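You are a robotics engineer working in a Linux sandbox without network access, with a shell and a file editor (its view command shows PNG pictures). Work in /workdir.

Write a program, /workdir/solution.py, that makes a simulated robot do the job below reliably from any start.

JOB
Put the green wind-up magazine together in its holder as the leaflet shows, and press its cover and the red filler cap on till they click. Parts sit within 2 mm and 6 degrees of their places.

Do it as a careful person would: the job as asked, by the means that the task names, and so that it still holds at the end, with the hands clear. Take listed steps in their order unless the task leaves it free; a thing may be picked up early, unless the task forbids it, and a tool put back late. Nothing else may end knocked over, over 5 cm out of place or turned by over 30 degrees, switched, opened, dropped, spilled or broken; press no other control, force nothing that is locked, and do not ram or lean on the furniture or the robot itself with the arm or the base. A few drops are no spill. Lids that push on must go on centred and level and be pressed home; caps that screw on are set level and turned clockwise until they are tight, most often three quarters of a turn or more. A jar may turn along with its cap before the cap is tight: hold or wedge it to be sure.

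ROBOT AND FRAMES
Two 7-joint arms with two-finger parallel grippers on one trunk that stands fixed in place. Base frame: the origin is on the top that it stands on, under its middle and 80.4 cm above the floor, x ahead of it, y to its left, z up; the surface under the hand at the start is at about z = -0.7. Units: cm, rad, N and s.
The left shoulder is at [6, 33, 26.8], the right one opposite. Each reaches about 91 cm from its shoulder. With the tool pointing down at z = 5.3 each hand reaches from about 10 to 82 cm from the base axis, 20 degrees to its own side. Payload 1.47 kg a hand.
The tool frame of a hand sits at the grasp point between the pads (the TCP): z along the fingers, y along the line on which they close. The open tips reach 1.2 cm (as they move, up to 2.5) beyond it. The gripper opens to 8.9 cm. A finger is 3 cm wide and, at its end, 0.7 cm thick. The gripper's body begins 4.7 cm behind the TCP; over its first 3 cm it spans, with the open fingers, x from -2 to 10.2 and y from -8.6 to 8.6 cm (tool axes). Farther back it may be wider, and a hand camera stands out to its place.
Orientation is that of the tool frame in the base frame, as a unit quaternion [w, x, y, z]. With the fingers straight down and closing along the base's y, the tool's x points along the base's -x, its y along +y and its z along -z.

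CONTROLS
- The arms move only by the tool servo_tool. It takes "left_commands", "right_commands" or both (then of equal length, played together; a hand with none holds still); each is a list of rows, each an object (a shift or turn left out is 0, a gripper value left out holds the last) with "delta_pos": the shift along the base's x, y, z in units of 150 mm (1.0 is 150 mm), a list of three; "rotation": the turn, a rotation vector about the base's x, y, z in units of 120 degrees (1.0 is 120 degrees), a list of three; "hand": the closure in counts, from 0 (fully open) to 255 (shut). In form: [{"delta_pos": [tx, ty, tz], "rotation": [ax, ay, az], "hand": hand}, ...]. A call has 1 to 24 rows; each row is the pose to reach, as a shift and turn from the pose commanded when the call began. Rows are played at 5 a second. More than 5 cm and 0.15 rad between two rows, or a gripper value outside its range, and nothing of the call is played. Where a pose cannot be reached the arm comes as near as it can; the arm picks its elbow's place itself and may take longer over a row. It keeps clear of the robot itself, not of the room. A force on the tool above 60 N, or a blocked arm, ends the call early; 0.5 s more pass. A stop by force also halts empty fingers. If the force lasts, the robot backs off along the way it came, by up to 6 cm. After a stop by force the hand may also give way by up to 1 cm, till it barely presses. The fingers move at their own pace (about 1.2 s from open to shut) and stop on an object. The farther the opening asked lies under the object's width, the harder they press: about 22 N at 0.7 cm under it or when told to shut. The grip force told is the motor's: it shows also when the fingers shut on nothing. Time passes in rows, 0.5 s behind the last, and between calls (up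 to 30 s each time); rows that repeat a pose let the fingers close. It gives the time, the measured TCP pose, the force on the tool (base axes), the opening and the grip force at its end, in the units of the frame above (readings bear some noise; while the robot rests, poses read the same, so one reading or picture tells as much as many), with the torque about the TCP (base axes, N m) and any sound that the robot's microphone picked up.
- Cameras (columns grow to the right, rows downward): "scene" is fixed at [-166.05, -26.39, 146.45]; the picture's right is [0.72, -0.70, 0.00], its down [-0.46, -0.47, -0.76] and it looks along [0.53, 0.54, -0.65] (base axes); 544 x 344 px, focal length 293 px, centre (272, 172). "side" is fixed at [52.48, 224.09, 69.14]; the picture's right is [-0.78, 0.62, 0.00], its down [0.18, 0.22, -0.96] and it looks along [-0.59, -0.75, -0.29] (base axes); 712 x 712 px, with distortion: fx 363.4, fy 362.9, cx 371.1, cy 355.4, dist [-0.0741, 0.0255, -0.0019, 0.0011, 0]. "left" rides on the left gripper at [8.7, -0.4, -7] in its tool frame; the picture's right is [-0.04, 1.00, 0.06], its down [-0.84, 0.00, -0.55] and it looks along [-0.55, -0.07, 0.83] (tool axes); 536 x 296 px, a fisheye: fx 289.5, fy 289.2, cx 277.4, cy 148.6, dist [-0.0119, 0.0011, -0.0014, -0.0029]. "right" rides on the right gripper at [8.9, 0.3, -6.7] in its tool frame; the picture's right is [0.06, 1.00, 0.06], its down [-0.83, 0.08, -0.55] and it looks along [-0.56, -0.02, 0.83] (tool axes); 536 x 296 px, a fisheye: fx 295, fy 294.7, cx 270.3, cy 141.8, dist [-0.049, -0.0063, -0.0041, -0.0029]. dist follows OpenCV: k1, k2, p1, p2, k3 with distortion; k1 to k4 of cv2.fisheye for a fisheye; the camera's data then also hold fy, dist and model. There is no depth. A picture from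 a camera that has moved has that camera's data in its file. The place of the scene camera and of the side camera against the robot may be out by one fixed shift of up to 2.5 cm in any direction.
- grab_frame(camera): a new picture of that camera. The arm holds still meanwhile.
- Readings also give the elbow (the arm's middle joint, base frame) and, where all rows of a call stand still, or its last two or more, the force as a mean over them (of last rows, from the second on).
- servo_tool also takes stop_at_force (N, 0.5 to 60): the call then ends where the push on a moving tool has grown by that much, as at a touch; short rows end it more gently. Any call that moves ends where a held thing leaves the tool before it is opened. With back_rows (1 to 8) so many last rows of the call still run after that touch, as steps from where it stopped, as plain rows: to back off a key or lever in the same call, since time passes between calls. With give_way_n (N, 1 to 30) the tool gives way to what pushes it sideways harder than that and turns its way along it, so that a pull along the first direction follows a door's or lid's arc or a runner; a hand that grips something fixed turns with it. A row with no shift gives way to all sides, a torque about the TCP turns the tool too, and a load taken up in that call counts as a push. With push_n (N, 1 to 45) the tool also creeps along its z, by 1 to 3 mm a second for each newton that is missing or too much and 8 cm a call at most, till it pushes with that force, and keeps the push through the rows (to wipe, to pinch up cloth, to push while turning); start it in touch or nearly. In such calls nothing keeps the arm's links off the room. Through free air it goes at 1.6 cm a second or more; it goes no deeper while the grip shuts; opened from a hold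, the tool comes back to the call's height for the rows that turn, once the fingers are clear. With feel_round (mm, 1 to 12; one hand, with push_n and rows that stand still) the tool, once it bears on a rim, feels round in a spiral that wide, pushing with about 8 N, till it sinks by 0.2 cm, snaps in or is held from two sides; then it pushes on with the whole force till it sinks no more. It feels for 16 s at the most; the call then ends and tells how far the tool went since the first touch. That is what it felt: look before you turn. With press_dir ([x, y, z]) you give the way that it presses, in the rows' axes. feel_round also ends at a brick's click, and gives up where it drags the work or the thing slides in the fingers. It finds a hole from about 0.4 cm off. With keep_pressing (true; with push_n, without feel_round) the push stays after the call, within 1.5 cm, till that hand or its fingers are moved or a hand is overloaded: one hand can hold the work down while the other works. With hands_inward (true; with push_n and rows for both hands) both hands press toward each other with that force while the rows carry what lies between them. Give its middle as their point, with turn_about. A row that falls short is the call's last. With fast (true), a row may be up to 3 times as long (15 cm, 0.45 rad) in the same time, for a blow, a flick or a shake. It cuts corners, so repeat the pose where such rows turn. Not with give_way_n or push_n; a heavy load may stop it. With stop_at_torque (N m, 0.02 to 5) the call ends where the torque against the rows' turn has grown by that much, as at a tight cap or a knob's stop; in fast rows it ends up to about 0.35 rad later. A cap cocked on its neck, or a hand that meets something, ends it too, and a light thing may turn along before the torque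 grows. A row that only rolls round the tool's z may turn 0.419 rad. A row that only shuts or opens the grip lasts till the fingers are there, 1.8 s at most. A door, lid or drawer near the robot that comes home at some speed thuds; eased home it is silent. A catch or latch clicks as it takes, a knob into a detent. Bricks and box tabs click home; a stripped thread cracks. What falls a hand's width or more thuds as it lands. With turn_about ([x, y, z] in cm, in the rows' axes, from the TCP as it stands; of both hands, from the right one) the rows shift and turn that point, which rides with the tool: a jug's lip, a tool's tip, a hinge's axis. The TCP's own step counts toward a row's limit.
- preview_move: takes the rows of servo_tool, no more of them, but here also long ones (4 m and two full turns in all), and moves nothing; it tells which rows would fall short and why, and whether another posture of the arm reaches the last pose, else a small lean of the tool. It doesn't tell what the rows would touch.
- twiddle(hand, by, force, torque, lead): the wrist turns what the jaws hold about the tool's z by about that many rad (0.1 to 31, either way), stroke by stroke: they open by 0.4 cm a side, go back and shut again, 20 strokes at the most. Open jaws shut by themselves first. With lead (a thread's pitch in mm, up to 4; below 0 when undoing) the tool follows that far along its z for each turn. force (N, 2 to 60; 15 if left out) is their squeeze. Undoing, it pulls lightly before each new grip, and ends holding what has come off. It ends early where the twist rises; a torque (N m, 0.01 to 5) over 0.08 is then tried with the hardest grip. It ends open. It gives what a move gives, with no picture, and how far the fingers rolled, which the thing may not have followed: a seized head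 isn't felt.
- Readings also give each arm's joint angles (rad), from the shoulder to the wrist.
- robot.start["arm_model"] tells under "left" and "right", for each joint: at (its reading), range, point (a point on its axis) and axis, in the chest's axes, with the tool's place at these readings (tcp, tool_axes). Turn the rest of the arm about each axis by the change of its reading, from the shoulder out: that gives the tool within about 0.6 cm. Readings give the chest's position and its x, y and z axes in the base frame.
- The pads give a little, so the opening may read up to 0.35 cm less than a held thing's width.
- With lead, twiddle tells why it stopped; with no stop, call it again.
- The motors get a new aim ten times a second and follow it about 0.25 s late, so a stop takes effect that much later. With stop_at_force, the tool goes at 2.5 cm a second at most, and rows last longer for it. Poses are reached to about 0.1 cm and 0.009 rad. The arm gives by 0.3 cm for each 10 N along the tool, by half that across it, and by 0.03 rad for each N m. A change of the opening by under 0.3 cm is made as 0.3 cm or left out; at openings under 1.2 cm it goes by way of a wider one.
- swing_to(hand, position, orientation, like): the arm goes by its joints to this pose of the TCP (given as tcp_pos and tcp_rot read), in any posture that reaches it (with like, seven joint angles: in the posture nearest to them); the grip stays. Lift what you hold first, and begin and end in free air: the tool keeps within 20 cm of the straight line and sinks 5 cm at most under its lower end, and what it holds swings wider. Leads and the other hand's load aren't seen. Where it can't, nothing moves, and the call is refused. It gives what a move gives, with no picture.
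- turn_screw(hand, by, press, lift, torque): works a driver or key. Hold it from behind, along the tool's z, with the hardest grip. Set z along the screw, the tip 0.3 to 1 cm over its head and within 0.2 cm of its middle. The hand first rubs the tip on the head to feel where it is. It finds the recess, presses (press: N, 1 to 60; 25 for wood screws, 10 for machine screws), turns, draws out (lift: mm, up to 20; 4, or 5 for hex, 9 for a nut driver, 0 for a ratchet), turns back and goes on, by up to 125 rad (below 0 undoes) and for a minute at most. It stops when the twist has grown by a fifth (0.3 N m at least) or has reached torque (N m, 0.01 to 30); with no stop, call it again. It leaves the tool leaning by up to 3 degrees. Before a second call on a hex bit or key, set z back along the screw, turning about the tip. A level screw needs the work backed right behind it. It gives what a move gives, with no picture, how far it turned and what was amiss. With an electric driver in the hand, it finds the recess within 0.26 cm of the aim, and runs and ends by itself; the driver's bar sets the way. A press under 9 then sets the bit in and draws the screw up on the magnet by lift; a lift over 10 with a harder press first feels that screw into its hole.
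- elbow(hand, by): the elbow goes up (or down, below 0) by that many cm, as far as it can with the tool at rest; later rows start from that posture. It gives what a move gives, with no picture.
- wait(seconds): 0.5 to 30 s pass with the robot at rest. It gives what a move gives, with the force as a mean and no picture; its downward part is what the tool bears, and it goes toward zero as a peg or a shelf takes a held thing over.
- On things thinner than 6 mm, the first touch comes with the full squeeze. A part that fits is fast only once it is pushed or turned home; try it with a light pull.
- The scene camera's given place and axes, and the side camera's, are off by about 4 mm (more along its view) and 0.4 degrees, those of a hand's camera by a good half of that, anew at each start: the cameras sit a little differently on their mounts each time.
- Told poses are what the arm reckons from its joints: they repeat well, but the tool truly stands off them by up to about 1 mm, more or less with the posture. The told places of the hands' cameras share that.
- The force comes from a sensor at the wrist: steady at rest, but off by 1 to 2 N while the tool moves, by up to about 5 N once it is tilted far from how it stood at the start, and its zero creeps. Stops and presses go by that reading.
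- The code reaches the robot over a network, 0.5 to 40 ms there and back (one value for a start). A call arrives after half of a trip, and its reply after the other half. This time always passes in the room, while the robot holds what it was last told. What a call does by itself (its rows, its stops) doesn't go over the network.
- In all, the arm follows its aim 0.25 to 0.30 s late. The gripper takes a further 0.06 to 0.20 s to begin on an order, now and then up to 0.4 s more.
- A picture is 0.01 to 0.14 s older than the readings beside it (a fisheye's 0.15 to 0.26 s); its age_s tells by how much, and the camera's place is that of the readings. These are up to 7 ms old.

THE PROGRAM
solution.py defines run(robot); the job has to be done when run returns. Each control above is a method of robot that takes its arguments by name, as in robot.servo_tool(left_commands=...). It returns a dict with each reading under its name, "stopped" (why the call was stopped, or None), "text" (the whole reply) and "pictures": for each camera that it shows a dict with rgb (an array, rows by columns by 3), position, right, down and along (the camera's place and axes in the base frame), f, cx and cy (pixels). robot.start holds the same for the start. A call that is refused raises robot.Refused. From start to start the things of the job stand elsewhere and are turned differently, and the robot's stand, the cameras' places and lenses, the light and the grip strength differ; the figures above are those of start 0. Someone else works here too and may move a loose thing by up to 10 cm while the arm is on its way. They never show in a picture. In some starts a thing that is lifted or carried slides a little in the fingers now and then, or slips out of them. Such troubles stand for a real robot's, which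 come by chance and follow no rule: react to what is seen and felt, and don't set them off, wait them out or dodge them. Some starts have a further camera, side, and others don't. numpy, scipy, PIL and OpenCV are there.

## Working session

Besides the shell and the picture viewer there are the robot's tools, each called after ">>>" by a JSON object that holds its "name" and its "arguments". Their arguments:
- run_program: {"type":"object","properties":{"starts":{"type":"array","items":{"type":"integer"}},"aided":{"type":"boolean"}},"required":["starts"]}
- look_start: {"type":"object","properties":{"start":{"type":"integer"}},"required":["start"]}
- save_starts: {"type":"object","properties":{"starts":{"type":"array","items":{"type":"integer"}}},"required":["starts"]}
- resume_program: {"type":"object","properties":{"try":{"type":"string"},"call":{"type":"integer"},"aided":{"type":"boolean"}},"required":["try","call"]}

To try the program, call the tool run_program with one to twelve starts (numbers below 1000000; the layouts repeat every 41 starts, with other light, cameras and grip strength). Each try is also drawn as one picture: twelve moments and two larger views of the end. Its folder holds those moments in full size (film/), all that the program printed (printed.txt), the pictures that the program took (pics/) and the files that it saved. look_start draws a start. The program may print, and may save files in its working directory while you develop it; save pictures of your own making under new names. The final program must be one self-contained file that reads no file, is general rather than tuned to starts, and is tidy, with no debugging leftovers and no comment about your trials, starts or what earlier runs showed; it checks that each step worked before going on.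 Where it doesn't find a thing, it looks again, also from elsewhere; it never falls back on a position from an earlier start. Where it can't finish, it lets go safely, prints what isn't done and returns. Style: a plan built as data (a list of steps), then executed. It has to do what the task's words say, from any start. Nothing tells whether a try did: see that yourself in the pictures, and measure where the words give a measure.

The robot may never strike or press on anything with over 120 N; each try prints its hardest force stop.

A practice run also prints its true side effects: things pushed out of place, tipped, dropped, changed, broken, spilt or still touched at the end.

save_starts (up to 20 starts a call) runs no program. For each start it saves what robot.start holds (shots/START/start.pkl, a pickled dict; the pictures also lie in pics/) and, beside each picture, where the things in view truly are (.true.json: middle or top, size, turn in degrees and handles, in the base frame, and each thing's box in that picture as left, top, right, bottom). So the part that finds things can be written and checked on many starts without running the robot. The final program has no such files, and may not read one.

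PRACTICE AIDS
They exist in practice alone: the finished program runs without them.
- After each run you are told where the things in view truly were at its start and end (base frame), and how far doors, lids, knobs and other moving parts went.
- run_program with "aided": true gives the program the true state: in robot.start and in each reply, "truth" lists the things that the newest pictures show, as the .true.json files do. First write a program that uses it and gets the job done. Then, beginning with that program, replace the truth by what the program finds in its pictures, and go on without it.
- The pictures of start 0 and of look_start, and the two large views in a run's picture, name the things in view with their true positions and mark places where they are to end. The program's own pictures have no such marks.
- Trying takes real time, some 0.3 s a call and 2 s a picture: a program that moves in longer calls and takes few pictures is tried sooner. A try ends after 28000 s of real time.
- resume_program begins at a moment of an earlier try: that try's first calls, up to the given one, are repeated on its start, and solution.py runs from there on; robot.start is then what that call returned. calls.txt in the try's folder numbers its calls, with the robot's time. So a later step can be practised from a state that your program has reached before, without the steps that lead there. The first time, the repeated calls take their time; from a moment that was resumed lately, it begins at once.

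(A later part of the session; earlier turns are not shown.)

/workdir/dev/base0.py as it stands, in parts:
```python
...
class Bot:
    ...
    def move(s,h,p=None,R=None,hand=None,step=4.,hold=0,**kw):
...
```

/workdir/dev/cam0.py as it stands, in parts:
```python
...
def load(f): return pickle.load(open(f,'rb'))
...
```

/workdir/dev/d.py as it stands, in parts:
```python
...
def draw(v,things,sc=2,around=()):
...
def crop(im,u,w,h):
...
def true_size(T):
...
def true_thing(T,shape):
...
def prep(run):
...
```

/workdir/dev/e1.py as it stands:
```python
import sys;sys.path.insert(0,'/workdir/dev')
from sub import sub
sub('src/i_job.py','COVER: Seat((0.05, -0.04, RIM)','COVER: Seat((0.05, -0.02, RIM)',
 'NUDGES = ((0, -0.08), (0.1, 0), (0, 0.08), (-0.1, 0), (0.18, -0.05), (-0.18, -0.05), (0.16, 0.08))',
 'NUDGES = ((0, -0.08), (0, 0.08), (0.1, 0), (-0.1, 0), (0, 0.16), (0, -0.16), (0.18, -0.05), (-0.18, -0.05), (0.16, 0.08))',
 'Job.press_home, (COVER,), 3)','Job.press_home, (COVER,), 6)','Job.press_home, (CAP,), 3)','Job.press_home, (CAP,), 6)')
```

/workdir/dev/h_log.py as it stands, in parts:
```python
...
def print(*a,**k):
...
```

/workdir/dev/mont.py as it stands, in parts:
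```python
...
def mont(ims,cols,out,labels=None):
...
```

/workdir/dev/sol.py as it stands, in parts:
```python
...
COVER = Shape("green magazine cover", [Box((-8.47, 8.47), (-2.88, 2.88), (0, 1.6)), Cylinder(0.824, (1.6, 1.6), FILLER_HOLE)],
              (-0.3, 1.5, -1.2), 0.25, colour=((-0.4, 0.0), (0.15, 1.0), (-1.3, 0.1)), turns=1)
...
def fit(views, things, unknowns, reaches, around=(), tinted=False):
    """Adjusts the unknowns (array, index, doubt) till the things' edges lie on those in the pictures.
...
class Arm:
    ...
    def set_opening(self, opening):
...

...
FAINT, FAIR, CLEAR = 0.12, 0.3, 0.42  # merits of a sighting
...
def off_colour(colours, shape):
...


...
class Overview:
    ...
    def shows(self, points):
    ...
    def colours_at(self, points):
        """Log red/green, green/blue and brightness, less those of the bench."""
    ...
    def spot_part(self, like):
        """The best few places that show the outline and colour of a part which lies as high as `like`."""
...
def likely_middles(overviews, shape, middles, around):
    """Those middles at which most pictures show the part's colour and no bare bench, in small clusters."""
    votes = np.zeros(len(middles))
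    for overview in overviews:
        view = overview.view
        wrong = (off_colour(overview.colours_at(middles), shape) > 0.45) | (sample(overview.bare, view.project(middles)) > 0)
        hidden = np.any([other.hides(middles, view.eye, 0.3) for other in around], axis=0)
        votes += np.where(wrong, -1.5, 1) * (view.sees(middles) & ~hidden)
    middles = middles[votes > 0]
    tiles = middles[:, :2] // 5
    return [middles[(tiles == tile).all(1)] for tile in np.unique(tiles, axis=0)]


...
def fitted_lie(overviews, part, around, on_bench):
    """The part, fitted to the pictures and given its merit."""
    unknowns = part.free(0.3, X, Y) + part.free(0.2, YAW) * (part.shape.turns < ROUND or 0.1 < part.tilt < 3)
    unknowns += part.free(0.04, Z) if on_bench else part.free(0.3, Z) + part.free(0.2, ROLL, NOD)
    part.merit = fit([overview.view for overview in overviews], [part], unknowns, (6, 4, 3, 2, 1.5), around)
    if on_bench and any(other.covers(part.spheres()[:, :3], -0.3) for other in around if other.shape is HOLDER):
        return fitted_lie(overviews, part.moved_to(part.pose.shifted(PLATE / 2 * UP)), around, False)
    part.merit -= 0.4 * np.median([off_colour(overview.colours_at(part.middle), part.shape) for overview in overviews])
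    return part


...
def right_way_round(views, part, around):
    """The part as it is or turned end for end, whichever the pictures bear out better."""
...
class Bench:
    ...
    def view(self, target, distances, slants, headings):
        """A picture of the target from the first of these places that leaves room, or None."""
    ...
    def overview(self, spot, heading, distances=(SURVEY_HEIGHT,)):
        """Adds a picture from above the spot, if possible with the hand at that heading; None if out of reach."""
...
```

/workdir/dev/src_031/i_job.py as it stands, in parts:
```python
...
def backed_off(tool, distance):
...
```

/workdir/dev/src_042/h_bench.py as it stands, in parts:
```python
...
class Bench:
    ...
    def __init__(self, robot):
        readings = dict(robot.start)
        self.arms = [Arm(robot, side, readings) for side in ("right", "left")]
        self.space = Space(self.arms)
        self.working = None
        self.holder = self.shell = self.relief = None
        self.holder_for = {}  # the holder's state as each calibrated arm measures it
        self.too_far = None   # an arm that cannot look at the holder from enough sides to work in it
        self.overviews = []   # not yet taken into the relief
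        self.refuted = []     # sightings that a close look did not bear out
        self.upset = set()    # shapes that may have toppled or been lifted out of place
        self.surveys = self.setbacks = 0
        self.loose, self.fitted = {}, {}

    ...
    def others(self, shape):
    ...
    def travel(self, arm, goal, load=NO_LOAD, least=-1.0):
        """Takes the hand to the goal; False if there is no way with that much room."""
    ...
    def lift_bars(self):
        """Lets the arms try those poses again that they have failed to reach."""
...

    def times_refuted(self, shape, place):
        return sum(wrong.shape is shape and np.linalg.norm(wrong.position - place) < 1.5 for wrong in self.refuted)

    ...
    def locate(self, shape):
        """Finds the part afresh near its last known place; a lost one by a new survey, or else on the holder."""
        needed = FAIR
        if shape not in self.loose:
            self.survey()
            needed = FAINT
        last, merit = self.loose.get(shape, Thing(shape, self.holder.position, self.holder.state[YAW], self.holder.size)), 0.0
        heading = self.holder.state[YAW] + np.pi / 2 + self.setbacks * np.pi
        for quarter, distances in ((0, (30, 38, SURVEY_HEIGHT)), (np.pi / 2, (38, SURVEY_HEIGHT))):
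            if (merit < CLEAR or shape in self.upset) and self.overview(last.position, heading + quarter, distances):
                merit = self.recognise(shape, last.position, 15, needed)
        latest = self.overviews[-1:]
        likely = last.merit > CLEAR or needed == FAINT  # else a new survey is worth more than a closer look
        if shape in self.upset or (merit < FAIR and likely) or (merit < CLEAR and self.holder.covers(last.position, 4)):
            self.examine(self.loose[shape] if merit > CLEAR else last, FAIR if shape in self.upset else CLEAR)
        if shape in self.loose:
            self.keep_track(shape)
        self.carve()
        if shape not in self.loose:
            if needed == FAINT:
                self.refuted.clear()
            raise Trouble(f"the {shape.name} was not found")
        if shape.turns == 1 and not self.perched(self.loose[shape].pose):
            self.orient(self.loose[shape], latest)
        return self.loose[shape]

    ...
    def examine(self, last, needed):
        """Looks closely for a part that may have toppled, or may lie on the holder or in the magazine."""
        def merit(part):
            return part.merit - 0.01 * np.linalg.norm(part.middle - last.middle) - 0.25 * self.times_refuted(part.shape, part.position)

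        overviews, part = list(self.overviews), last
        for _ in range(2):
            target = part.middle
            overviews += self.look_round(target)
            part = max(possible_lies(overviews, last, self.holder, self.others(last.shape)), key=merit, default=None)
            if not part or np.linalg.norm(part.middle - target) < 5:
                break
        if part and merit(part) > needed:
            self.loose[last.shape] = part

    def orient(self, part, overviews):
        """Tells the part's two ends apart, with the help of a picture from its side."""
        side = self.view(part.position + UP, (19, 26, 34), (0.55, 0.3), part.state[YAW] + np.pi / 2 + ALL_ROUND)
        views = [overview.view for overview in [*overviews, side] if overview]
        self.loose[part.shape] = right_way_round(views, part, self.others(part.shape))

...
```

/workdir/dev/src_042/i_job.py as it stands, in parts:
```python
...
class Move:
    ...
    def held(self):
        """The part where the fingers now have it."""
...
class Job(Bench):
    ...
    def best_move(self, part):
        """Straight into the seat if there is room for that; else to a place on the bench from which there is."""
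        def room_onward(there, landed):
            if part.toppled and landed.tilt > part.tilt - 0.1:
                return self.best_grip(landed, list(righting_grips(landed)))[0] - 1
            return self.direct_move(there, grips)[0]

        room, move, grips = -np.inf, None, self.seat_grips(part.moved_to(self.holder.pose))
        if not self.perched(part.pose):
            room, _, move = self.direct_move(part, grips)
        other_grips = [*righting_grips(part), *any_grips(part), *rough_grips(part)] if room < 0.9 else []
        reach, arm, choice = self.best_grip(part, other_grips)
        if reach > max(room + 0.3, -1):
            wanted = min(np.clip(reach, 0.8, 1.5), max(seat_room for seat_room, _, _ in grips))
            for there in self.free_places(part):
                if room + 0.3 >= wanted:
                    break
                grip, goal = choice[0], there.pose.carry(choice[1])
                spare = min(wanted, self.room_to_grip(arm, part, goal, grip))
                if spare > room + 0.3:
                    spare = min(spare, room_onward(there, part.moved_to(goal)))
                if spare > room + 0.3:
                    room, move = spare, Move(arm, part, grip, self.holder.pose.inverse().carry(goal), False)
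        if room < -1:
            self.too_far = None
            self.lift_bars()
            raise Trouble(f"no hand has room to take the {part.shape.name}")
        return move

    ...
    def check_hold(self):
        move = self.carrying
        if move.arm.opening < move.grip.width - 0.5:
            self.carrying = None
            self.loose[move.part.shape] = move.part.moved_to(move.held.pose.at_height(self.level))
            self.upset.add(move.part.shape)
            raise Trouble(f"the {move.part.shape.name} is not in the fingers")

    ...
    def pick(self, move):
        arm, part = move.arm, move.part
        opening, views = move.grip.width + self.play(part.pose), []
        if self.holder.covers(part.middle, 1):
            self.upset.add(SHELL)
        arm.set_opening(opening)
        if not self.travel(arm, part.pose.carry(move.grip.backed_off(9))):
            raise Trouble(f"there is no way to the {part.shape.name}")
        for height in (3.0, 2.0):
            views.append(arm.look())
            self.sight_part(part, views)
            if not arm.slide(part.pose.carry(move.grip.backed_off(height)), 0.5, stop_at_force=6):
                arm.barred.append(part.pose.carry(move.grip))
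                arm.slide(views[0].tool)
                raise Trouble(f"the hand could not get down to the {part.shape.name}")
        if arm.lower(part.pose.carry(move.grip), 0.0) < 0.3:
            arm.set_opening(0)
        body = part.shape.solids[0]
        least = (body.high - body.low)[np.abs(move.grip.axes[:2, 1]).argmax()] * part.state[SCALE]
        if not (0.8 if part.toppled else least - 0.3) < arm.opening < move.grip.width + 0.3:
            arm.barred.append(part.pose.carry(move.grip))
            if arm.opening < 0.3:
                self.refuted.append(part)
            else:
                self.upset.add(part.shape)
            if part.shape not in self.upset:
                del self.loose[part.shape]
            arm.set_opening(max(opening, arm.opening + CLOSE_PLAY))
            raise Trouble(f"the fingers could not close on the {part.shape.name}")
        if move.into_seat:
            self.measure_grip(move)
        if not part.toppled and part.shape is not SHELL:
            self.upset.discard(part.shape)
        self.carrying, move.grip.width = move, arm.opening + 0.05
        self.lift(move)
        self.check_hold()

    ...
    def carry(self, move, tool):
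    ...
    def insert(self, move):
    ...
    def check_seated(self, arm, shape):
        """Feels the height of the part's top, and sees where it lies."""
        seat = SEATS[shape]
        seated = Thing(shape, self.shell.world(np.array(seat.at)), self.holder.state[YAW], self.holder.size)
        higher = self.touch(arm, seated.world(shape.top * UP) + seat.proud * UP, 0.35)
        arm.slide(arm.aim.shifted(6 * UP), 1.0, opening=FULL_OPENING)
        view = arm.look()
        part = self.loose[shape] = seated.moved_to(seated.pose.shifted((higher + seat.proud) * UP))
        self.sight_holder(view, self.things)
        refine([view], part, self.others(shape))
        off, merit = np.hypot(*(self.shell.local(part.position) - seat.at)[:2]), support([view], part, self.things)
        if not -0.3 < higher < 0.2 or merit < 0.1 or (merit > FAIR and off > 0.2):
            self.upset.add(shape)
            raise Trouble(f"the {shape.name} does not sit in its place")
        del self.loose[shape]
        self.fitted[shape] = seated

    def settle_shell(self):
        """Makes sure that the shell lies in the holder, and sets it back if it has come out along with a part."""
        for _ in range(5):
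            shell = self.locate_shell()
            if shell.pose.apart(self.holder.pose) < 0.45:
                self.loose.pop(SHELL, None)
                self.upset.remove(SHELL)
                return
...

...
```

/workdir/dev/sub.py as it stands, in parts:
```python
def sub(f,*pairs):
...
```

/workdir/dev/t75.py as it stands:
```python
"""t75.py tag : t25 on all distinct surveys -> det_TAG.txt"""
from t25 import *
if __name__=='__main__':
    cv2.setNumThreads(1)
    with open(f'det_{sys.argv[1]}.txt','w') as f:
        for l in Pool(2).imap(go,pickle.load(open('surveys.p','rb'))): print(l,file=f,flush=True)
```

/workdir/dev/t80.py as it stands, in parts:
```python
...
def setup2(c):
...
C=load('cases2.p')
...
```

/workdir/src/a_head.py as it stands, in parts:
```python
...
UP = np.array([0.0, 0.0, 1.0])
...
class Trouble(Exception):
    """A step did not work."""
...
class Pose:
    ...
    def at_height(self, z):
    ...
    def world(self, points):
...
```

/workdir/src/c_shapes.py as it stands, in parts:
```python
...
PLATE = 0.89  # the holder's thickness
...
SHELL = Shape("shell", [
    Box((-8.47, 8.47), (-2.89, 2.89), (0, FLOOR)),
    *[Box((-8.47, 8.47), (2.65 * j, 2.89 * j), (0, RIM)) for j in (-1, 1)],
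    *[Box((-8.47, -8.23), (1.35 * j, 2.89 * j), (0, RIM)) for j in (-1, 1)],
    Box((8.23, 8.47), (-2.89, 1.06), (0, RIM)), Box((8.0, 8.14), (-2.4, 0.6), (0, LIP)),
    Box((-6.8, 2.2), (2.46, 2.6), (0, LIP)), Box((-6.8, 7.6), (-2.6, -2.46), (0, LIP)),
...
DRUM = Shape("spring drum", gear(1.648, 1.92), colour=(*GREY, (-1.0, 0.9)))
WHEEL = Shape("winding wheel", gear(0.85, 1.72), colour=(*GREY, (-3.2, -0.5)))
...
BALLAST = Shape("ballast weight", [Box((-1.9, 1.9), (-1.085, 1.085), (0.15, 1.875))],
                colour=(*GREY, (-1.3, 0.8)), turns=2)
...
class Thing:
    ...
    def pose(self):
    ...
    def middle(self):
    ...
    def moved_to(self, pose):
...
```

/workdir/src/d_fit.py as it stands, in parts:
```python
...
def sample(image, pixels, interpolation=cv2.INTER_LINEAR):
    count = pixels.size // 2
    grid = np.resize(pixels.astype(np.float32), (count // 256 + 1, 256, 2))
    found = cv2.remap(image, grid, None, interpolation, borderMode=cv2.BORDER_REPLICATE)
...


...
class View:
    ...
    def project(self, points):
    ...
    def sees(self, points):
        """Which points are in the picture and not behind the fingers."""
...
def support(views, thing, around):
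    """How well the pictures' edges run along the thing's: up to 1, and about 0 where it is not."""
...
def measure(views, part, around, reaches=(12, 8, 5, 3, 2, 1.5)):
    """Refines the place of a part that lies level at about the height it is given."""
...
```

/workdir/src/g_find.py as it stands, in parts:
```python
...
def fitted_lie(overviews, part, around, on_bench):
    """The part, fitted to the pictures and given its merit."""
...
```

```bash
cd /workdir; cat > /tmp/e2.py <<'E'
import sys;sys.path.insert(0,'dev')
from sub import sub
sub('src/h_bench.py',
'self.upset = set()    # shapes that may have toppled or been lifted out of place','self.upset = {}       # parts that may have toppled or been lifted out of place, where that happened',
'''            self.examine(self.loose[shape] if merit > CLEAR else last, FAIR if shape in self.upset else CLEAR)
''','''            lead = self.loose[shape] if merit > CLEAR else last
            merit = self.examine(lead, FAIR if shape in self.upset else CLEAR)
            if merit < CLEAR and np.linalg.norm(self.upset.get(shape, lead).position - lead.position) > 6:
                self.examine(self.upset[shape], max(merit, FAIR))
''',
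'''        """Looks closely for a part that may have toppled, or may lie on the holder or in the magazine."""''',
'''        """Looks closely for a part that may have toppled, or may lie on the holder or in the magazine; gives the merit."""''',
'''        if part and merit(part) > needed:
            self.loose[last.shape] = part
''','''        if part and merit(part) > needed:
            self.loose[last.shape] = part
        return merit(part) if part else 0.0
''',
'''    def times_refuted(self, shape, place):''','''    def mistrust(self, part):
        """Counts it against an unclear sighting that it lies out of the hands' reach."""
        if part.merit < CLEAR:
            self.refuted.append(part)

    def times_refuted(self, shape, place):''')
sub('src/i_job.py',
'''            self.loose[move.part.shape] = move.part.moved_to(move.held.pose.at_height(self.level))
            self.upset.add(move.part.shape)
''','''            self.loose[move.part.shape] = self.upset[move.part.shape] = move.part.moved_to(move.held.pose.at_height(self.level))
''',
'''            self.upset.add(SHELL)
        arm.set_opening(opening)
        if not self.travel(arm, part.pose.carry(move.grip.backed_off(9))):
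''','''            self.upset[SHELL] = self.shell
        arm.set_opening(opening)
        if not self.travel(arm, part.pose.carry(move.grip.backed_off(9))):
            self.mistrust(self.loose.get(part.shape, part))
''',
'self.upset.add(part.shape)','self.upset[part.shape] = part',
'self.upset.discard(part.shape)','self.upset.pop(part.shape, None)',
'''            self.upset.add(SHELL)
            raise''','''            self.upset[SHELL] = self.shell
            raise''',
'self.upset.add(shape)','self.upset[shape] = seated',
'self.upset.remove(SHELL)','del self.upset[SHELL]',
'''            self.lift_bars()
            raise Trouble(f"no hand''','''            self.lift_bars()
            self.mistrust(part)
            raise Trouble(f"no hand''')
E
python /tmp/e2.py; grep -n "merit" src/i_job.py src/h_bench.py | cut -c1-170
```

```text
src/i_job.py:357:        self.loose[move.part.shape].merit = float(not move.part.toppled)
src/i_job.py:426:        off, merit = np.hypot(*(self.shell.local(part.position) - seat.at)[:2]), support([view], part, self.things)
src/i_job.py:427:        if not -0.3 < higher < 0.2 or merit < 0.1 or (merit > FAIR and off > 0.2):
src/h_bench.py:104:                merit = np.hypot(*(pose.position - work)[:2]) + 10 * outward - abs(twist - arm.polar(arm.aim)[3])
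src/h_bench.py:105:                places.append((merit, pose))
src/h_bench.py:202:        self.loose = {shape: part for shape, part in self.loose.items() if part.merit > CLEAR and self.surveys % 3}
src/h_bench.py:211:        if part.merit < CLEAR:
src/h_bench.py:218:        """Notes where the part lies on the bench, if the overviews show it with the needed merit; gives the merit."""
src/h_bench.py:228:        like = Thing(shape, last.pose.at_height(self.level).position, last.state[YAW], self.holder.size, last.merit)
src/h_bench.py:229:        merit, part = find_part(self.overviews, like, self.others(shape), doubt)
src/h_bench.py:230:        if merit > needed:
src/h_bench.py:231:            self.loose[shape], part.merit = part, merit
src/h_bench.py:232:        return merit
src/h_bench.py:243:        kit = [self.holder, *[part for part in self.loose.values() if part.merit > CLEAR]]
src/h_bench.py:257:        last, merit = self.loose.get(shape, Thing(shape, self.holder.position, self.holder.state[YAW], self.holder.size)), 0.0
src/h_bench.py:260:            if (merit < CLEAR or shape in self.upset) and self.overview(last.position, heading + quarter, distances):
src/h_bench.py:261:                merit = self.recognise(shape, last.position, 15, needed)
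src/h_bench.py:263:        likely = last.merit > CLEAR or needed == FAINT  # else a new survey is worth more than a closer look
src/h_bench.py:264:        if shape in self.upset or (merit < FAIR and likely) or (merit < CLEAR and self.holder.covers(last.position, 4)):
src/h_bench.py:265:            lead = self.loose[shape] if merit > CLEAR else last
src/h_bench.py:266:            merit = self.examine(lead, FAIR if shape in self.upset else CLEAR)
src/h_bench.py:267:            if merit < CLEAR and np.linalg.norm(self.upset.get(shape, lead).position - lead.position) > 6:
src/h_bench.py:268:                self.examine(self.upset[shape], max(merit, FAIR))
src/h_bench.py:289:        if shell.merit < FAIR:
src/h_bench.py:294:        """Looks closely for a part that may have toppled, or may lie on the holder or in the magazine; gives the merit."""
src/h_bench.py:295:        def merit(part):
src/h_bench.py:296:            return part.merit - 0.01 * np.linalg.norm(part.middle - last.middle) - 0.25 * self.times_refuted(part.shape, part.position)
src/h_bench.py:302:            part = max(possible_lies(overviews, last, self.holder, self.others(last.shape)), key=merit, default=None)
src/h_bench.py:305:        if part and merit(part) > needed:
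src/h_bench.py:307:        return merit(part) if part else 0.0
```

```bash
cd /workdir; diff -r dev/src_042 src | grep -c '^>' ; pgrep -af "t80|t75" | cut -c1-80; cat dev/lie_base.txt | cut -c1-120; python -c "
import pickle;print(len(pickle.load(open('dev/lie_base.p','rb'))))"; sed -n 250,282p src/h_bench.py
```

```text
54
13 022_182 feed tilt 180: good 0.64 false 0.62 best tilt 180 d 0.0 29s
25

    def locate(self, shape):
        """Finds the part afresh near its last known place; a lost one by a new survey, or else on the holder."""
        needed = FAIR
        if shape not in self.loose:
            self.survey()
            needed = FAINT
        last, merit = self.loose.get(shape, Thing(shape, self.holder.position, self.holder.state[YAW], self.holder.size)), 0.0
        heading = self.holder.state[YAW] + np.pi / 2 + self.setbacks * np.pi
        for quarter, distances in ((0, (30, 38, SURVEY_HEIGHT)), (np.pi / 2, (38, SURVEY_HEIGHT))):
            if (merit < CLEAR or shape in self.upset) and self.overview(last.position, heading + quarter, distances):
                merit = self.recognise(shape, last.position, 15, needed)
        latest = self.overviews[-1:]
        likely = last.merit > CLEAR or needed == FAINT  # else a new survey is worth more than a closer look
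        if shape in self.upset or (merit < FAIR and likely) or (merit < CLEAR and self.holder.covers(last.position, 4)):
            lead = self.loose[shape] if merit > CLEAR else last
            merit = self.examine(lead, FAIR if shape in self.upset else CLEAR)
            if merit < CLEAR and np.linalg.norm(self.upset.get(shape, lead).position - lead.position) > 6:
                self.examine(self.upset[shape], max(merit, FAIR))
        if shape in self.loose:
            self.keep_track(shape)
        self.carve()
        if shape not in self.loose:
            if needed == FAINT:
                self.refuted.clear()
            raise Trouble(f"the {shape.name} was not found")
        if shape.turns == 1 and not self.perched(self.loose[shape].pose):
            self.orient(self.loose[shape], latest)
        return self.loose[shape]

    def look_round(self, target):
        """Close pictures of the target from three sides."""
        sides = self.holder.state[YAW] + self.setbacks + np.array([1.2, 3.3, 5.1])
```

```bash
cd /workdir; cat > /tmp/e3.py <<'E'
import sys;sys.path.insert(0,'dev')
from sub import sub
sub('src/h_bench.py',
('    def mistrust(self, part):','    def times_refuted'),'',
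'''        self.loose[part.shape] = right_way_round(views, part, self.others(part.shape))''',
'''        part.state[:] = right_way_round(views, part, self.others(part.shape)).state''')
sub('src/i_job.py',
'''            self.mistrust(self.loose.get(part.shape, part))
''','',
'''            self.mistrust(part)
''','''            if part.merit < CLEAR:  # it may well be something else
                self.refuted.append(part)
''')
E
python /tmp/e3.py; dev/build.sh dev/h_log.py; sleep 560; python -c "
import pickle;print(len(pickle.load(open('dev/lie_base.p','rb'))))"
```

```text
2139 solution.py
117
```

```bash
cd /workdir/dev; while pgrep -f "t80.py base" >/dev/null; do sleep 5; done; cat lie_base.txt | cut -c1-100; (OMP_NUM_THREADS=1 nohup sh -c "python t80.py new > lie_new.txt; python t75.py col" > /dev/null 2>&1 &)
```

```text
13 022_182 feed tilt 180: good 0.64 false 0.62 best tilt 180 d 0.0 29s
59 023_200 feed tilt 90: good 0.00 false 0.27 best tilt 90 d 2.0 16s
60 023_200 feed tilt 90: good 0.00 false 0.39 best tilt 90 d 0.8 26s
68 023_202 spring tilt 39: good 0.00 false 0.29 best tilt 158 d 1.3 19s
81 023_204 idler tilt 84: good 0.27 false 0.31 best tilt 174 d 0.9 7s
97 023_223 feed tilt 90: good 0.31 false 0.32 best tilt 90 d 0.8 17s
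117 024_284 magazine tilt 0: good 0.00 false 0.25 best tilt 0 d 4.9 12s
118 024_284 magazine tilt 0: good 0.00 false 0.23 best tilt 0 d 1.6 16s
121 025_289 ballast tilt 0: good 0.00 false 0.20 best tilt 179 d 14.1 7s
123 025_290 ballast tilt 0: good 0.00 false 0.27 best tilt 0 d 10.8 4s
125 025_290 ballast tilt 90: good 0.00 false 0.27 best tilt 178 d 9.9 8s
126 025_290 ballast tilt 150: good 0.61 false 0.62 best tilt 29 d 0.1 13s
127 025_290 ballast tilt 90: good 0.00 false 0.32 best tilt 143 d 13.7 10s
130 025_293 ballast tilt 0: good 0.46 false 0.49 best tilt 175 d 16.2 11s
145 026_309 magazine tilt 10: good 0.00 false 0.34 best tilt 0 d 1.6 30s
148 027_319 winding tilt 0: good 0.00 false 0.23 best tilt 0 d 16.5 3s
149 027_319 magazine tilt 0: good 0.00 false 0.29 best tilt 0 d 13.7 8s
153 030_1008 ballast tilt 0: good 0.00 false 0.20 best tilt 0 d 15.3 2s
164 033_1012 magazine tilt 15: good 0.00 false 0.38 best tilt 0 d 0.6 38s
176 043_1043 spring tilt 100: good 0.00 false 0.25 best tilt 164 d 0.5 27s
177 043_1046 magazine tilt 14: good 0.00 false 0.41 best tilt 0 d 0.8 25s
178 ok 158 mean good 0.526 false 0.349 t 14
```

```bash
cd /workdir/dev; while pgrep -f "t80.py new|t75.py col" >/dev/null; do sleep 10; done; cut -c1-100 lie_new.txt; python t76.py col
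```

```text
Still running in the background as job /tmp/bash_jobs.1000/dc1b638d9f2c (pid 21148).
```

```bash
cd /workdir/dev; cut -c1-100 lie_new.txt; wc -l det_col.txt
```

```text
13 022_182 feed tilt 180: good 0.64 false 0.62 best tilt 180 d 0.0 33s
117 024_284 magazine tilt 0: good 0.00 false 0.26 best tilt 0 d 4.9 18s
118 024_284 magazine tilt 0: good 0.00 false 0.23 best tilt 0 d 1.6 23s
121 025_289 ballast tilt 0: good 0.00 false 0.20 best tilt 156 d 13.9 8s
123 025_290 ballast tilt 0: good 0.00 false 0.27 best tilt 0 d 10.8 4s
125 025_290 ballast tilt 90: good 0.00 false 0.22 best tilt 90 d 1.9 10s
126 025_290 ballast tilt 150: good 0.61 false 0.63 best tilt 29 d 0.1 15s
127 025_290 ballast tilt 90: good 0.00 false 0.27 best tilt 90 d 1.5 12s
145 026_309 magazine tilt 10: good 0.00 false 0.33 best tilt 2 d 1.3 46s
148 027_319 winding tilt 0: good 0.00 false 0.10 best tilt 0 d 17.3 4s
149 027_319 magazine tilt 0: good 0.00 false 0.30 best tilt 0 d 12.2 9s
153 030_1008 ballast tilt 0: good 0.00 false 0.27 best tilt 3 d 15.5 2s
175 044_1047 winding tilt 0: good 0.61 false 0.60 best tilt 0 d 0.2 5s
178 ok 167 mean good 0.553 false 0.353 t 19
72 det_col.txt
```

```bash
cd /workdir/dev; cat > t81.py <<'E'
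import sys;I=[int(a) for a in sys.argv[1:]];sys.argv=sys.argv[:1]
from t80 import *
ims=[];L=[]
for i in I:
    O,h,T,around,name,run=setup2(C[i]);c=np.array(T['centre'],float);sh=SH[name]
    print(i,run,c,[(int(o.view.sees(c[None])[0]),round(float(off_colour(o.colours_at(c),sh)),2),int(sample(o.bare,o.view.project(c[None]))[0])) for o in O])
    for o in O[-3:]: ims.append(crop(draw(o.view,[],1),o.view.project(c),240,200));L.append(str(i))
mont(ims,6,'c.png',L)
E
OMP_NUM_THREADS=1 python t81.py 117 121 123 125 127 145 148 149 153 118
```

```text
117 024_start284 [36.5  4.4  0.5] [(1, 0.0, 0), (1, 0.11, 1), (1, 0.0, 0), (1, 0.15, 1), (1, 0.15, 1)]
121 025_start289 [15.5 12.7  0.7] [(1, 0.0, 0), (1, 0.0, 1), (1, 0.0, 0), (1, 0.0, 0), (1, 0.0, 1)]
123 025_start290 [45.9 -4.9  5. ] [(0, 1.08, 0), (1, 0.0, 1), (0, 0.0, 1), (1, 0.0, 1), (0, 0.0, 1)]
125 025_start290 [27.9 -5.6  1.1] [(1, 0.0, 1), (1, 0.0, 1), (1, 0.0, 1), (1, 0.0, 0), (1, 0.0, 0)]
127 025_start290 [18.7  2.9  1.1] [(1, 0.0, 1), (1, 0.0, 1), (1, 0.0, 0), (1, 0.0, 1), (1, 0.0, 0)]
145 026_start309 [18.9 12.1  1.9] [(1, 0.0, 0), (1, 0.0, 0), (1, 0.0, 0), (1, 0.0, 0), (1, 0.0, 0)]
148 027_start319 [ 7.8 22.3  0.6] [(0, 0.0, 0), (0, 0.0, 0), (0, 0.0, 0), (0, 0.0, 0), (0, 0.0, 1)]
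149 027_start319 [45.5  7.1  0.5] [(1, 0.0, 0), (1, 0.0, 0), (1, 0.0, 0), (1, 0.0, 0), (1, 0.0, 0)]
153 030_start1008 [21.4 33.4  0.3] [(0, 0.0, 1), (0, 0.32, 0), (0, 0.0, 1), (0, 0.0, 1)]
118 024_start284 [41.2  2.7  0.5] [(1, 0.0, 0), (1, 0.08, 1), (1, 0.0, 0), (1, 0.0, 0), (1, 0.1, 1)]
```

View /workdir/dev/c.png

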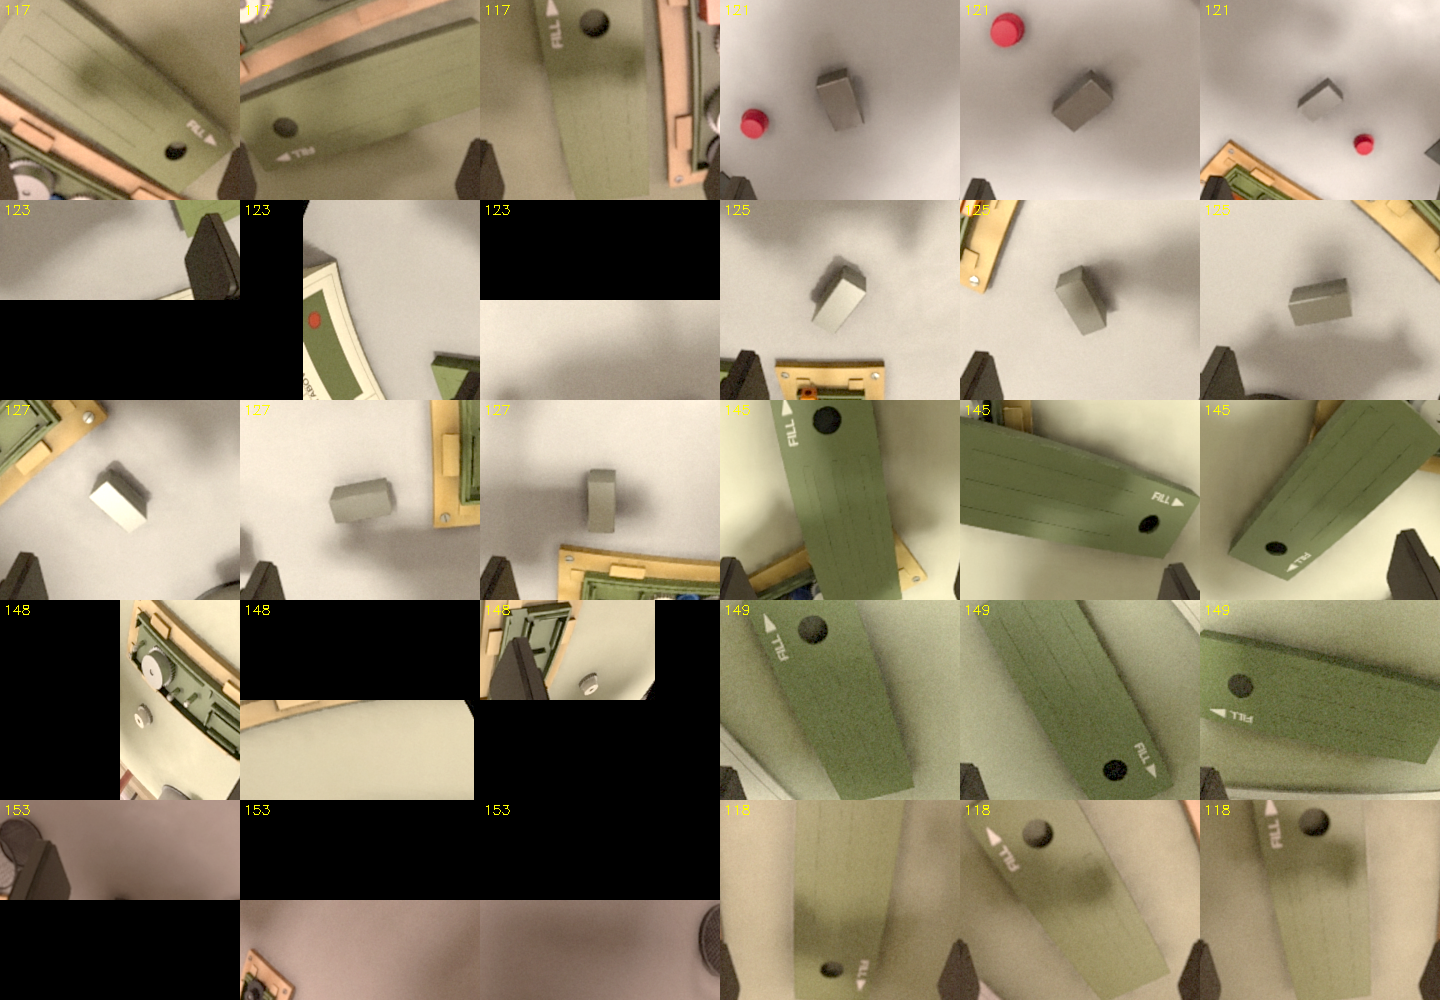

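```bash
cd /workdir; while pgrep -f "t75.py col" >/dev/null && [ $(wc -l < dev/det_col.txt) -lt 128 ]; do sleep 5; done; cd dev; python t76.py col; python -c "
import pickle;R=pickle.load(open('lie_new.p','rb'));print([(r[0],r[3],round(r[4],2)) for r in R if r[2]=='magazine'])"
```

```text
Still running in the background as job /tmp/bash_jobs.1000/e5972fe29b1c (pid 22416).
```

```bash
cat /tmp/bash_jobs.1000/e5972fe29b1c/stdout
```

```text
col 128
  cover    true p5 54 min 33  <CLEAR  1  false p90 42 max 53 >CLEAR 12  wrong: 
  tube     true p5 48 min 42  <CLEAR  0  false p90 35 max 46 >CLEAR 1  wrong: 
  cap      true p5 61 min 24  <CLEAR  1  false p90 26 max 53 >CLEAR 6  wrong: 
  idler    true p5 53 min 48  <CLEAR  0  false p90 19 max 32 >CLEAR 0  wrong: 
  wheel    true p5 54 min 38  <CLEAR  4  false p90 37 max 50 >CLEAR 4  wrong: 73:22
  feed     true p5 47 min 42  <CLEAR  0  false p90 39 max 43 >CLEAR 1  wrong: 
  drum     true p5 45 min 41  <CLEAR  1  false p90 42 max 48 >CLEAR 9  wrong: 75:31
  ballast  true p5 43 min 33  <CLEAR  6  false p90 34 max 40 >CLEAR 0  wrong: 75:31 1008:38
[(15, 33, np.float64(0.65)), (16, 1, np.float64(0.62)), (25, 33, np.float64(0.56)), (26, 33, np.float64(0.54)), (39, 0, np.float64(0.64)), (54, 33, np.float64(0.59)), (63, 23, np.float64(0.73)), (108, 1, np.float64(0.65)), (117, 0, 0), (118, 0, 0), (120, 0, np.float64(0.68)), (132, 0, np.float64(0.8)), (144, 1, np.float64(0.64)), (145, 10, 0), (149, 0, 0), (151, 0, np.float64(0.57)), (152, 0, np.float64(0.5)), (154, 0, np.float64(0.7)), (155, 0, np.float64(0.65)), (156, 0, np.float64(0.7)), (164, 15, np.float64(0.75)), (167, 0, np.float64(0.84)), (169, 1, np.float64(0.65)), (170, 1, np.float64(0.63)), (171, 1, np.float64(0.64)), (172, 1, np.float64(0.66)), (173, 1, np.float64(0.6)),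 (174, 1, np.float64(0.61)), (177, 14, np.float64(0.62))]
```

```bash
cd /workdir/dev; cat > t82.py <<'E'
from d import *
ims=[];L=[]
for run,sh in(('018_start75',DRUM),('018_start75',BALLAST),('033_start1008',BALLAST),('026_start309',WHEEL),('018_start73',WHEEL)):
    O,h,T=prep('/workdir/runs/'+run);w=true_thing(T,sh);w.state[Z]=h.world(-PLATE*UP)[2];k=0
    for o in O:
        if o.shows(w.middle[None])[0]:
            v=o.view;t=w.moved_to(w.pose);measure([v],t,[],(3,2,1.5))
            print(run,sh.name,[(round(a,2),round(b,2)) for a,b,s in o.spot_part(w) if np.linalg.norm(s.position-w.position)<1],'sup %.2f'%support([v],t,[]))
            if k<2:
                im=draw(v,[],1);im[o.bare>0]=im[o.bare>0]*np.array([.7,1,.7]);cv2.circle(im,tuple(v.project(w.middle).astype(int)),25,(0,0,255),1);ims.append(im);L.append(run);k+=1
mont(ims[:9],3,'c.png',L)
E
OMP_NUM_THREADS=1 python t82.py | sed 's/np.float64//g;s/np.float32//g'
```

```text
018_start75 spring drum [((0.45), (-0.18))] sup 0.60
018_start75 ballast weight [((0.65), (0.0))] sup 0.62
018_start75 ballast weight [((0.48), (0.0))] sup 0.45
033_start1008 ballast weight [] sup 0.38
033_start1008 ballast weight [] sup 0.17
026_start309 winding wheel [((0.2), (-0.19))] sup 0.50
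026_start309 winding wheel [] sup 0.49
026_start309 winding wheel [] sup 0.50
026_start309 winding wheel [((0.26), (-0.06))] sup 0.35
018_start73 winding wheel [] sup 0.09
```

View /workdir/dev/c.png

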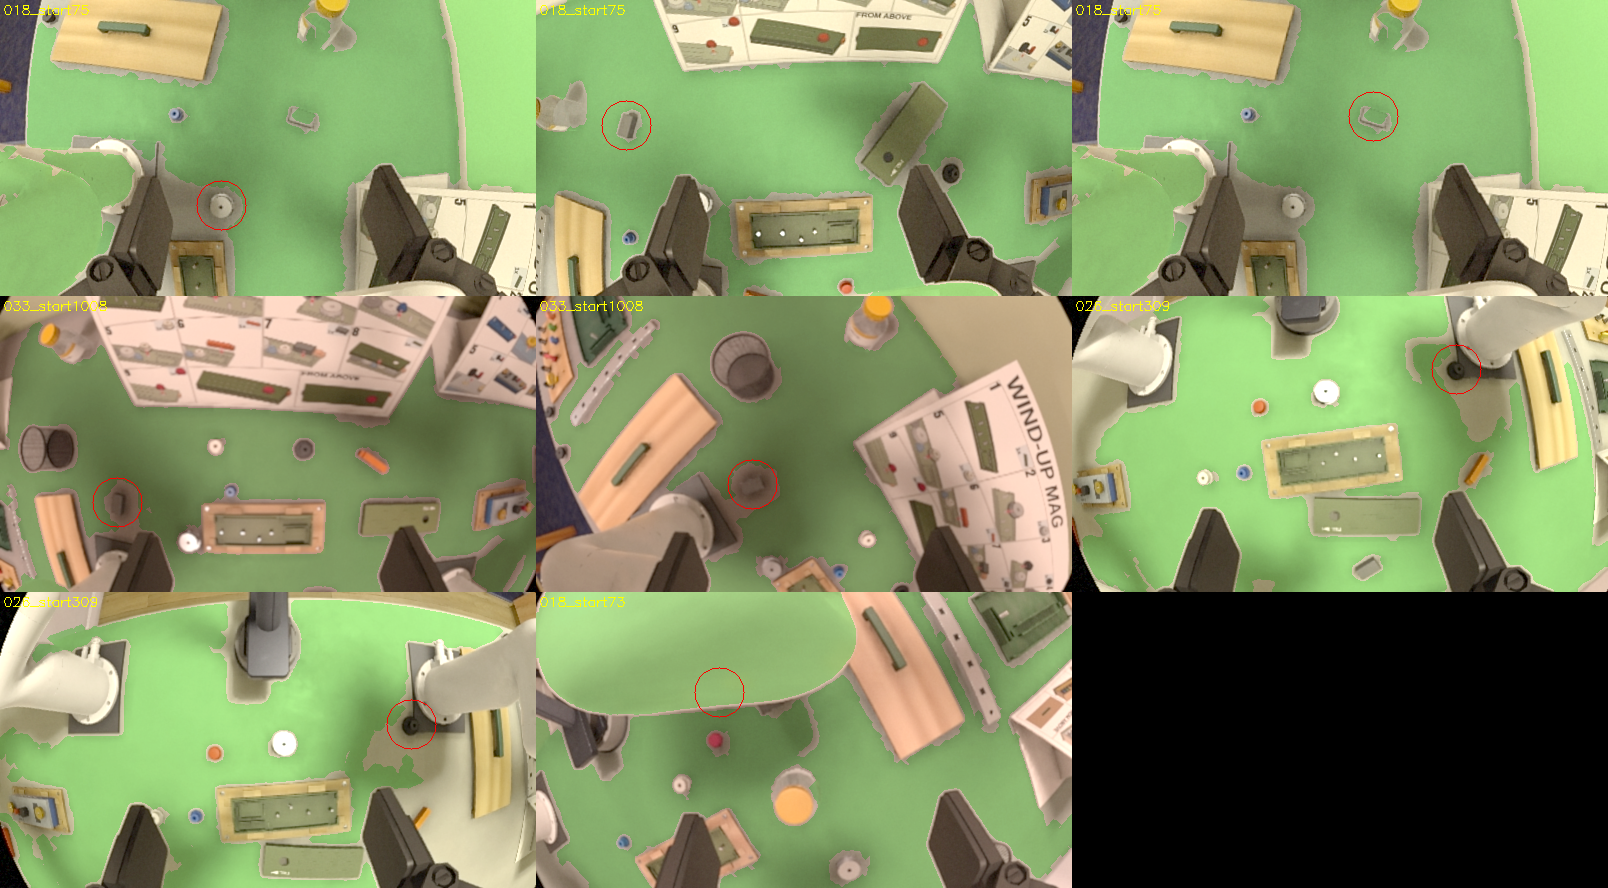

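```bash
cd /workdir; cat > /tmp/e4.py <<'E'
import sys;sys.path.insert(0,'dev')
from sub import sub
sub('src/g_find.py',
'''    """Those middles at which most pictures show the part's colour and no bare bench, in small clusters."""''',
'''    """Those middles at which most pictures show the part's colour, and some no bare bench, in small clusters."""''',
'''        wrong = (off_colour(overview.colours_at(middles), shape) > 0.45) | (sample(overview.bare, view.project(middles)) > 0)
''','''        wrong, bare = off_colour(overview.colours_at(middles), shape) > 0.45, sample(overview.bare, view.project(middles)) > 0
''',
'np.where(wrong, -1.5, 1) *','np.select([wrong, bare], [-1.5, -0.6], 1) *',
'''    part.merit = fit([overview.view for overview in overviews], [part], unknowns, (6, 4, 3, 2, 1.5), around)
''','''    views = [overview.view for overview in overviews]
    if part.shape is COVER:  # its ends may lie far from where a coarse guess has them
        fit(views, [part], [(state, index, 3 * doubt) for state, index, doubt in unknowns], WIDE, around, tinted=TINT)
    part.merit = fit(views, [part], unknowns, (6, 4, 3, 2, 1.5), around)
''')
E
python /tmp/e4.py; dev/build.sh dev/h_log.py; cd dev; I="15 16 25 26 39 54 63 108 117 118 120 144 145 149 151 152 164 169 177"; for t in True False; do cp sol.py /tmp/sol0.py; echo "WIDE=(20,14,10);TINT=$t" >> sol.py; OMP_NUM_THREADS=1 python t80.py t $I | awk '/good/{printf "%s:%s/%s ",$1,$7,$9} END{print; print ""}' > /tmp/v$t.txt; cp /tmp/sol0.py sol.py; done; cat /tmp/vTrue.txt /tmp/vFalse.txt
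```

```text
2142 solution.py
Still running in the background as job /tmp/bash_jobs.1000/b99e5f8c577f (pid 23197).
```

```bash
cat /tmp/vTrue.txt /tmp/vFalse.txt
```

```text
15:0.70/0.39 16:0.62/0.33 25:0.56/0.34 26:0.59/0.31 39:0.64/0.38 54:0.59/0.36 63:0.78/0.51 108:0.65/0.43 117:0.50/0.04 118:0.46/0.17 120:0.68/0.45 144:0.64/0.45 145:0.70/0.40 149:0.00/0.13 151:0.57/0.13 152:0.50/0.30 164:0.74/0.41 169:0.65/0.42 177:0.63/0.32 19:false/t 19 ok 18 mean good 0.590 false 0.330 t 52

15:0.65/0.36 16:0.62/0.18 25:0.56/0.34 26:0.54/0.36 39:0.65/0.40 54:0.59/0.38 63:0.78/0.51 108:0.65/0.43 117:0.50/0.00 118:0.46/0.15 120:0.68/0.45 144:0.64/0.43 145:0.70/0.41 149:0.00/0.32 151:0.57/0.27 152:0.50/0.26 164:0.69/0.44 169:0.65/0.41 177:0.62/0.37 19:false/t 19 ok 18 mean good 0.582 false 0.341 t 51
```

```bash
cd /workdir; sed -i 's/unknowns\], WIDE, around, tinted=TINT)/unknowns], (20, 14, 10), around, tinted=True)/' src/g_find.py; dev/build.sh dev/h_log.py; cd dev; cat > t83.py <<'E'
import sys;sys.argv=sys.argv[:1]
from t80 import *
O,h,T,around,name,run=setup2(C[149]);V=[o.view for o in O];print(C[149],[(t.shape.name,t.position) for t in around],T)
p=true_thing(V[-1].T,COVER);p.state[Z]=h.world(-PLATE*UP)[2];p.state[4:6]=h.size;print(h.state,true_size(V[-1].T),[round(support([v],p,around),2) for v in V]);print(fitted_lie(O,p,around,True).merit)
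mont([draw(v,[p],1) for v in V],3,'c.png',list('abcde'))
E
OMP_NUM_THREADS=1 python t83.py | cut -c1-900
```

```text
2142 solution.py
('027_start319', 'green magazine cover', [157, 158, 159, 160, 161]) [('holder', array([28.59,  3.45,  0.58])), ('shell', array([28.59,  3.45,  0.58])), ('red filler cap', array([13.83, 18.09, -0.5 ])), ('spring drum', array([28.63,  7.1 ,  0.95])), ('winding wheel', array([28.54, 10.83,  0.91])), ('idler gear', array([27.46,  4.22,  0.91])), ('feed gear', array([28.64,  2.05,  0.9 ])), ('orange feed tube', array([30.44, -2.49,  0.91])), ('ballast weight', array([27.74, -2.22,  0.9 ]))] {'name': 'green magazine cover', 'centre': [45.5, 7.1, 0.5], 'size': [17.5, 6.0, 1.6], 'yaw': -101.0, 'tilt': 0, 'foot_top_z': [-0.3, 1.3]}
[28.59  3.45  0.58 -1.56  1.03  0.98  0.    0.  ] (1.0330578512396693, 1.0056657223796033) [0.38, 0.36, 0.25, 0.47, 0.34]
0.6499577760696411
```

View /workdir/dev/c.png

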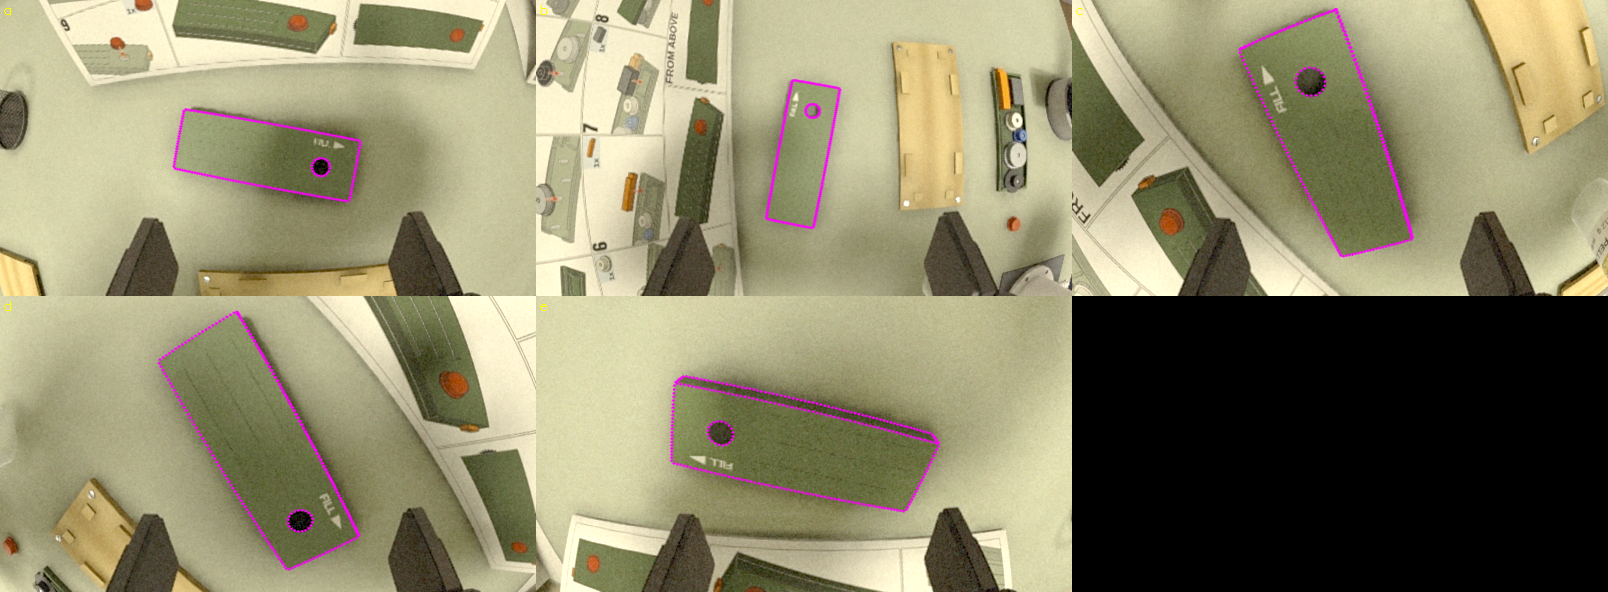

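```bash
cd /workdir/dev; OMP_NUM_THREADS=1 python t80.py new2 | cut -c1-100
```

```text
Still running in the background as job /tmp/bash_jobs.1000/515ff02adb43 (pid 23530).
```

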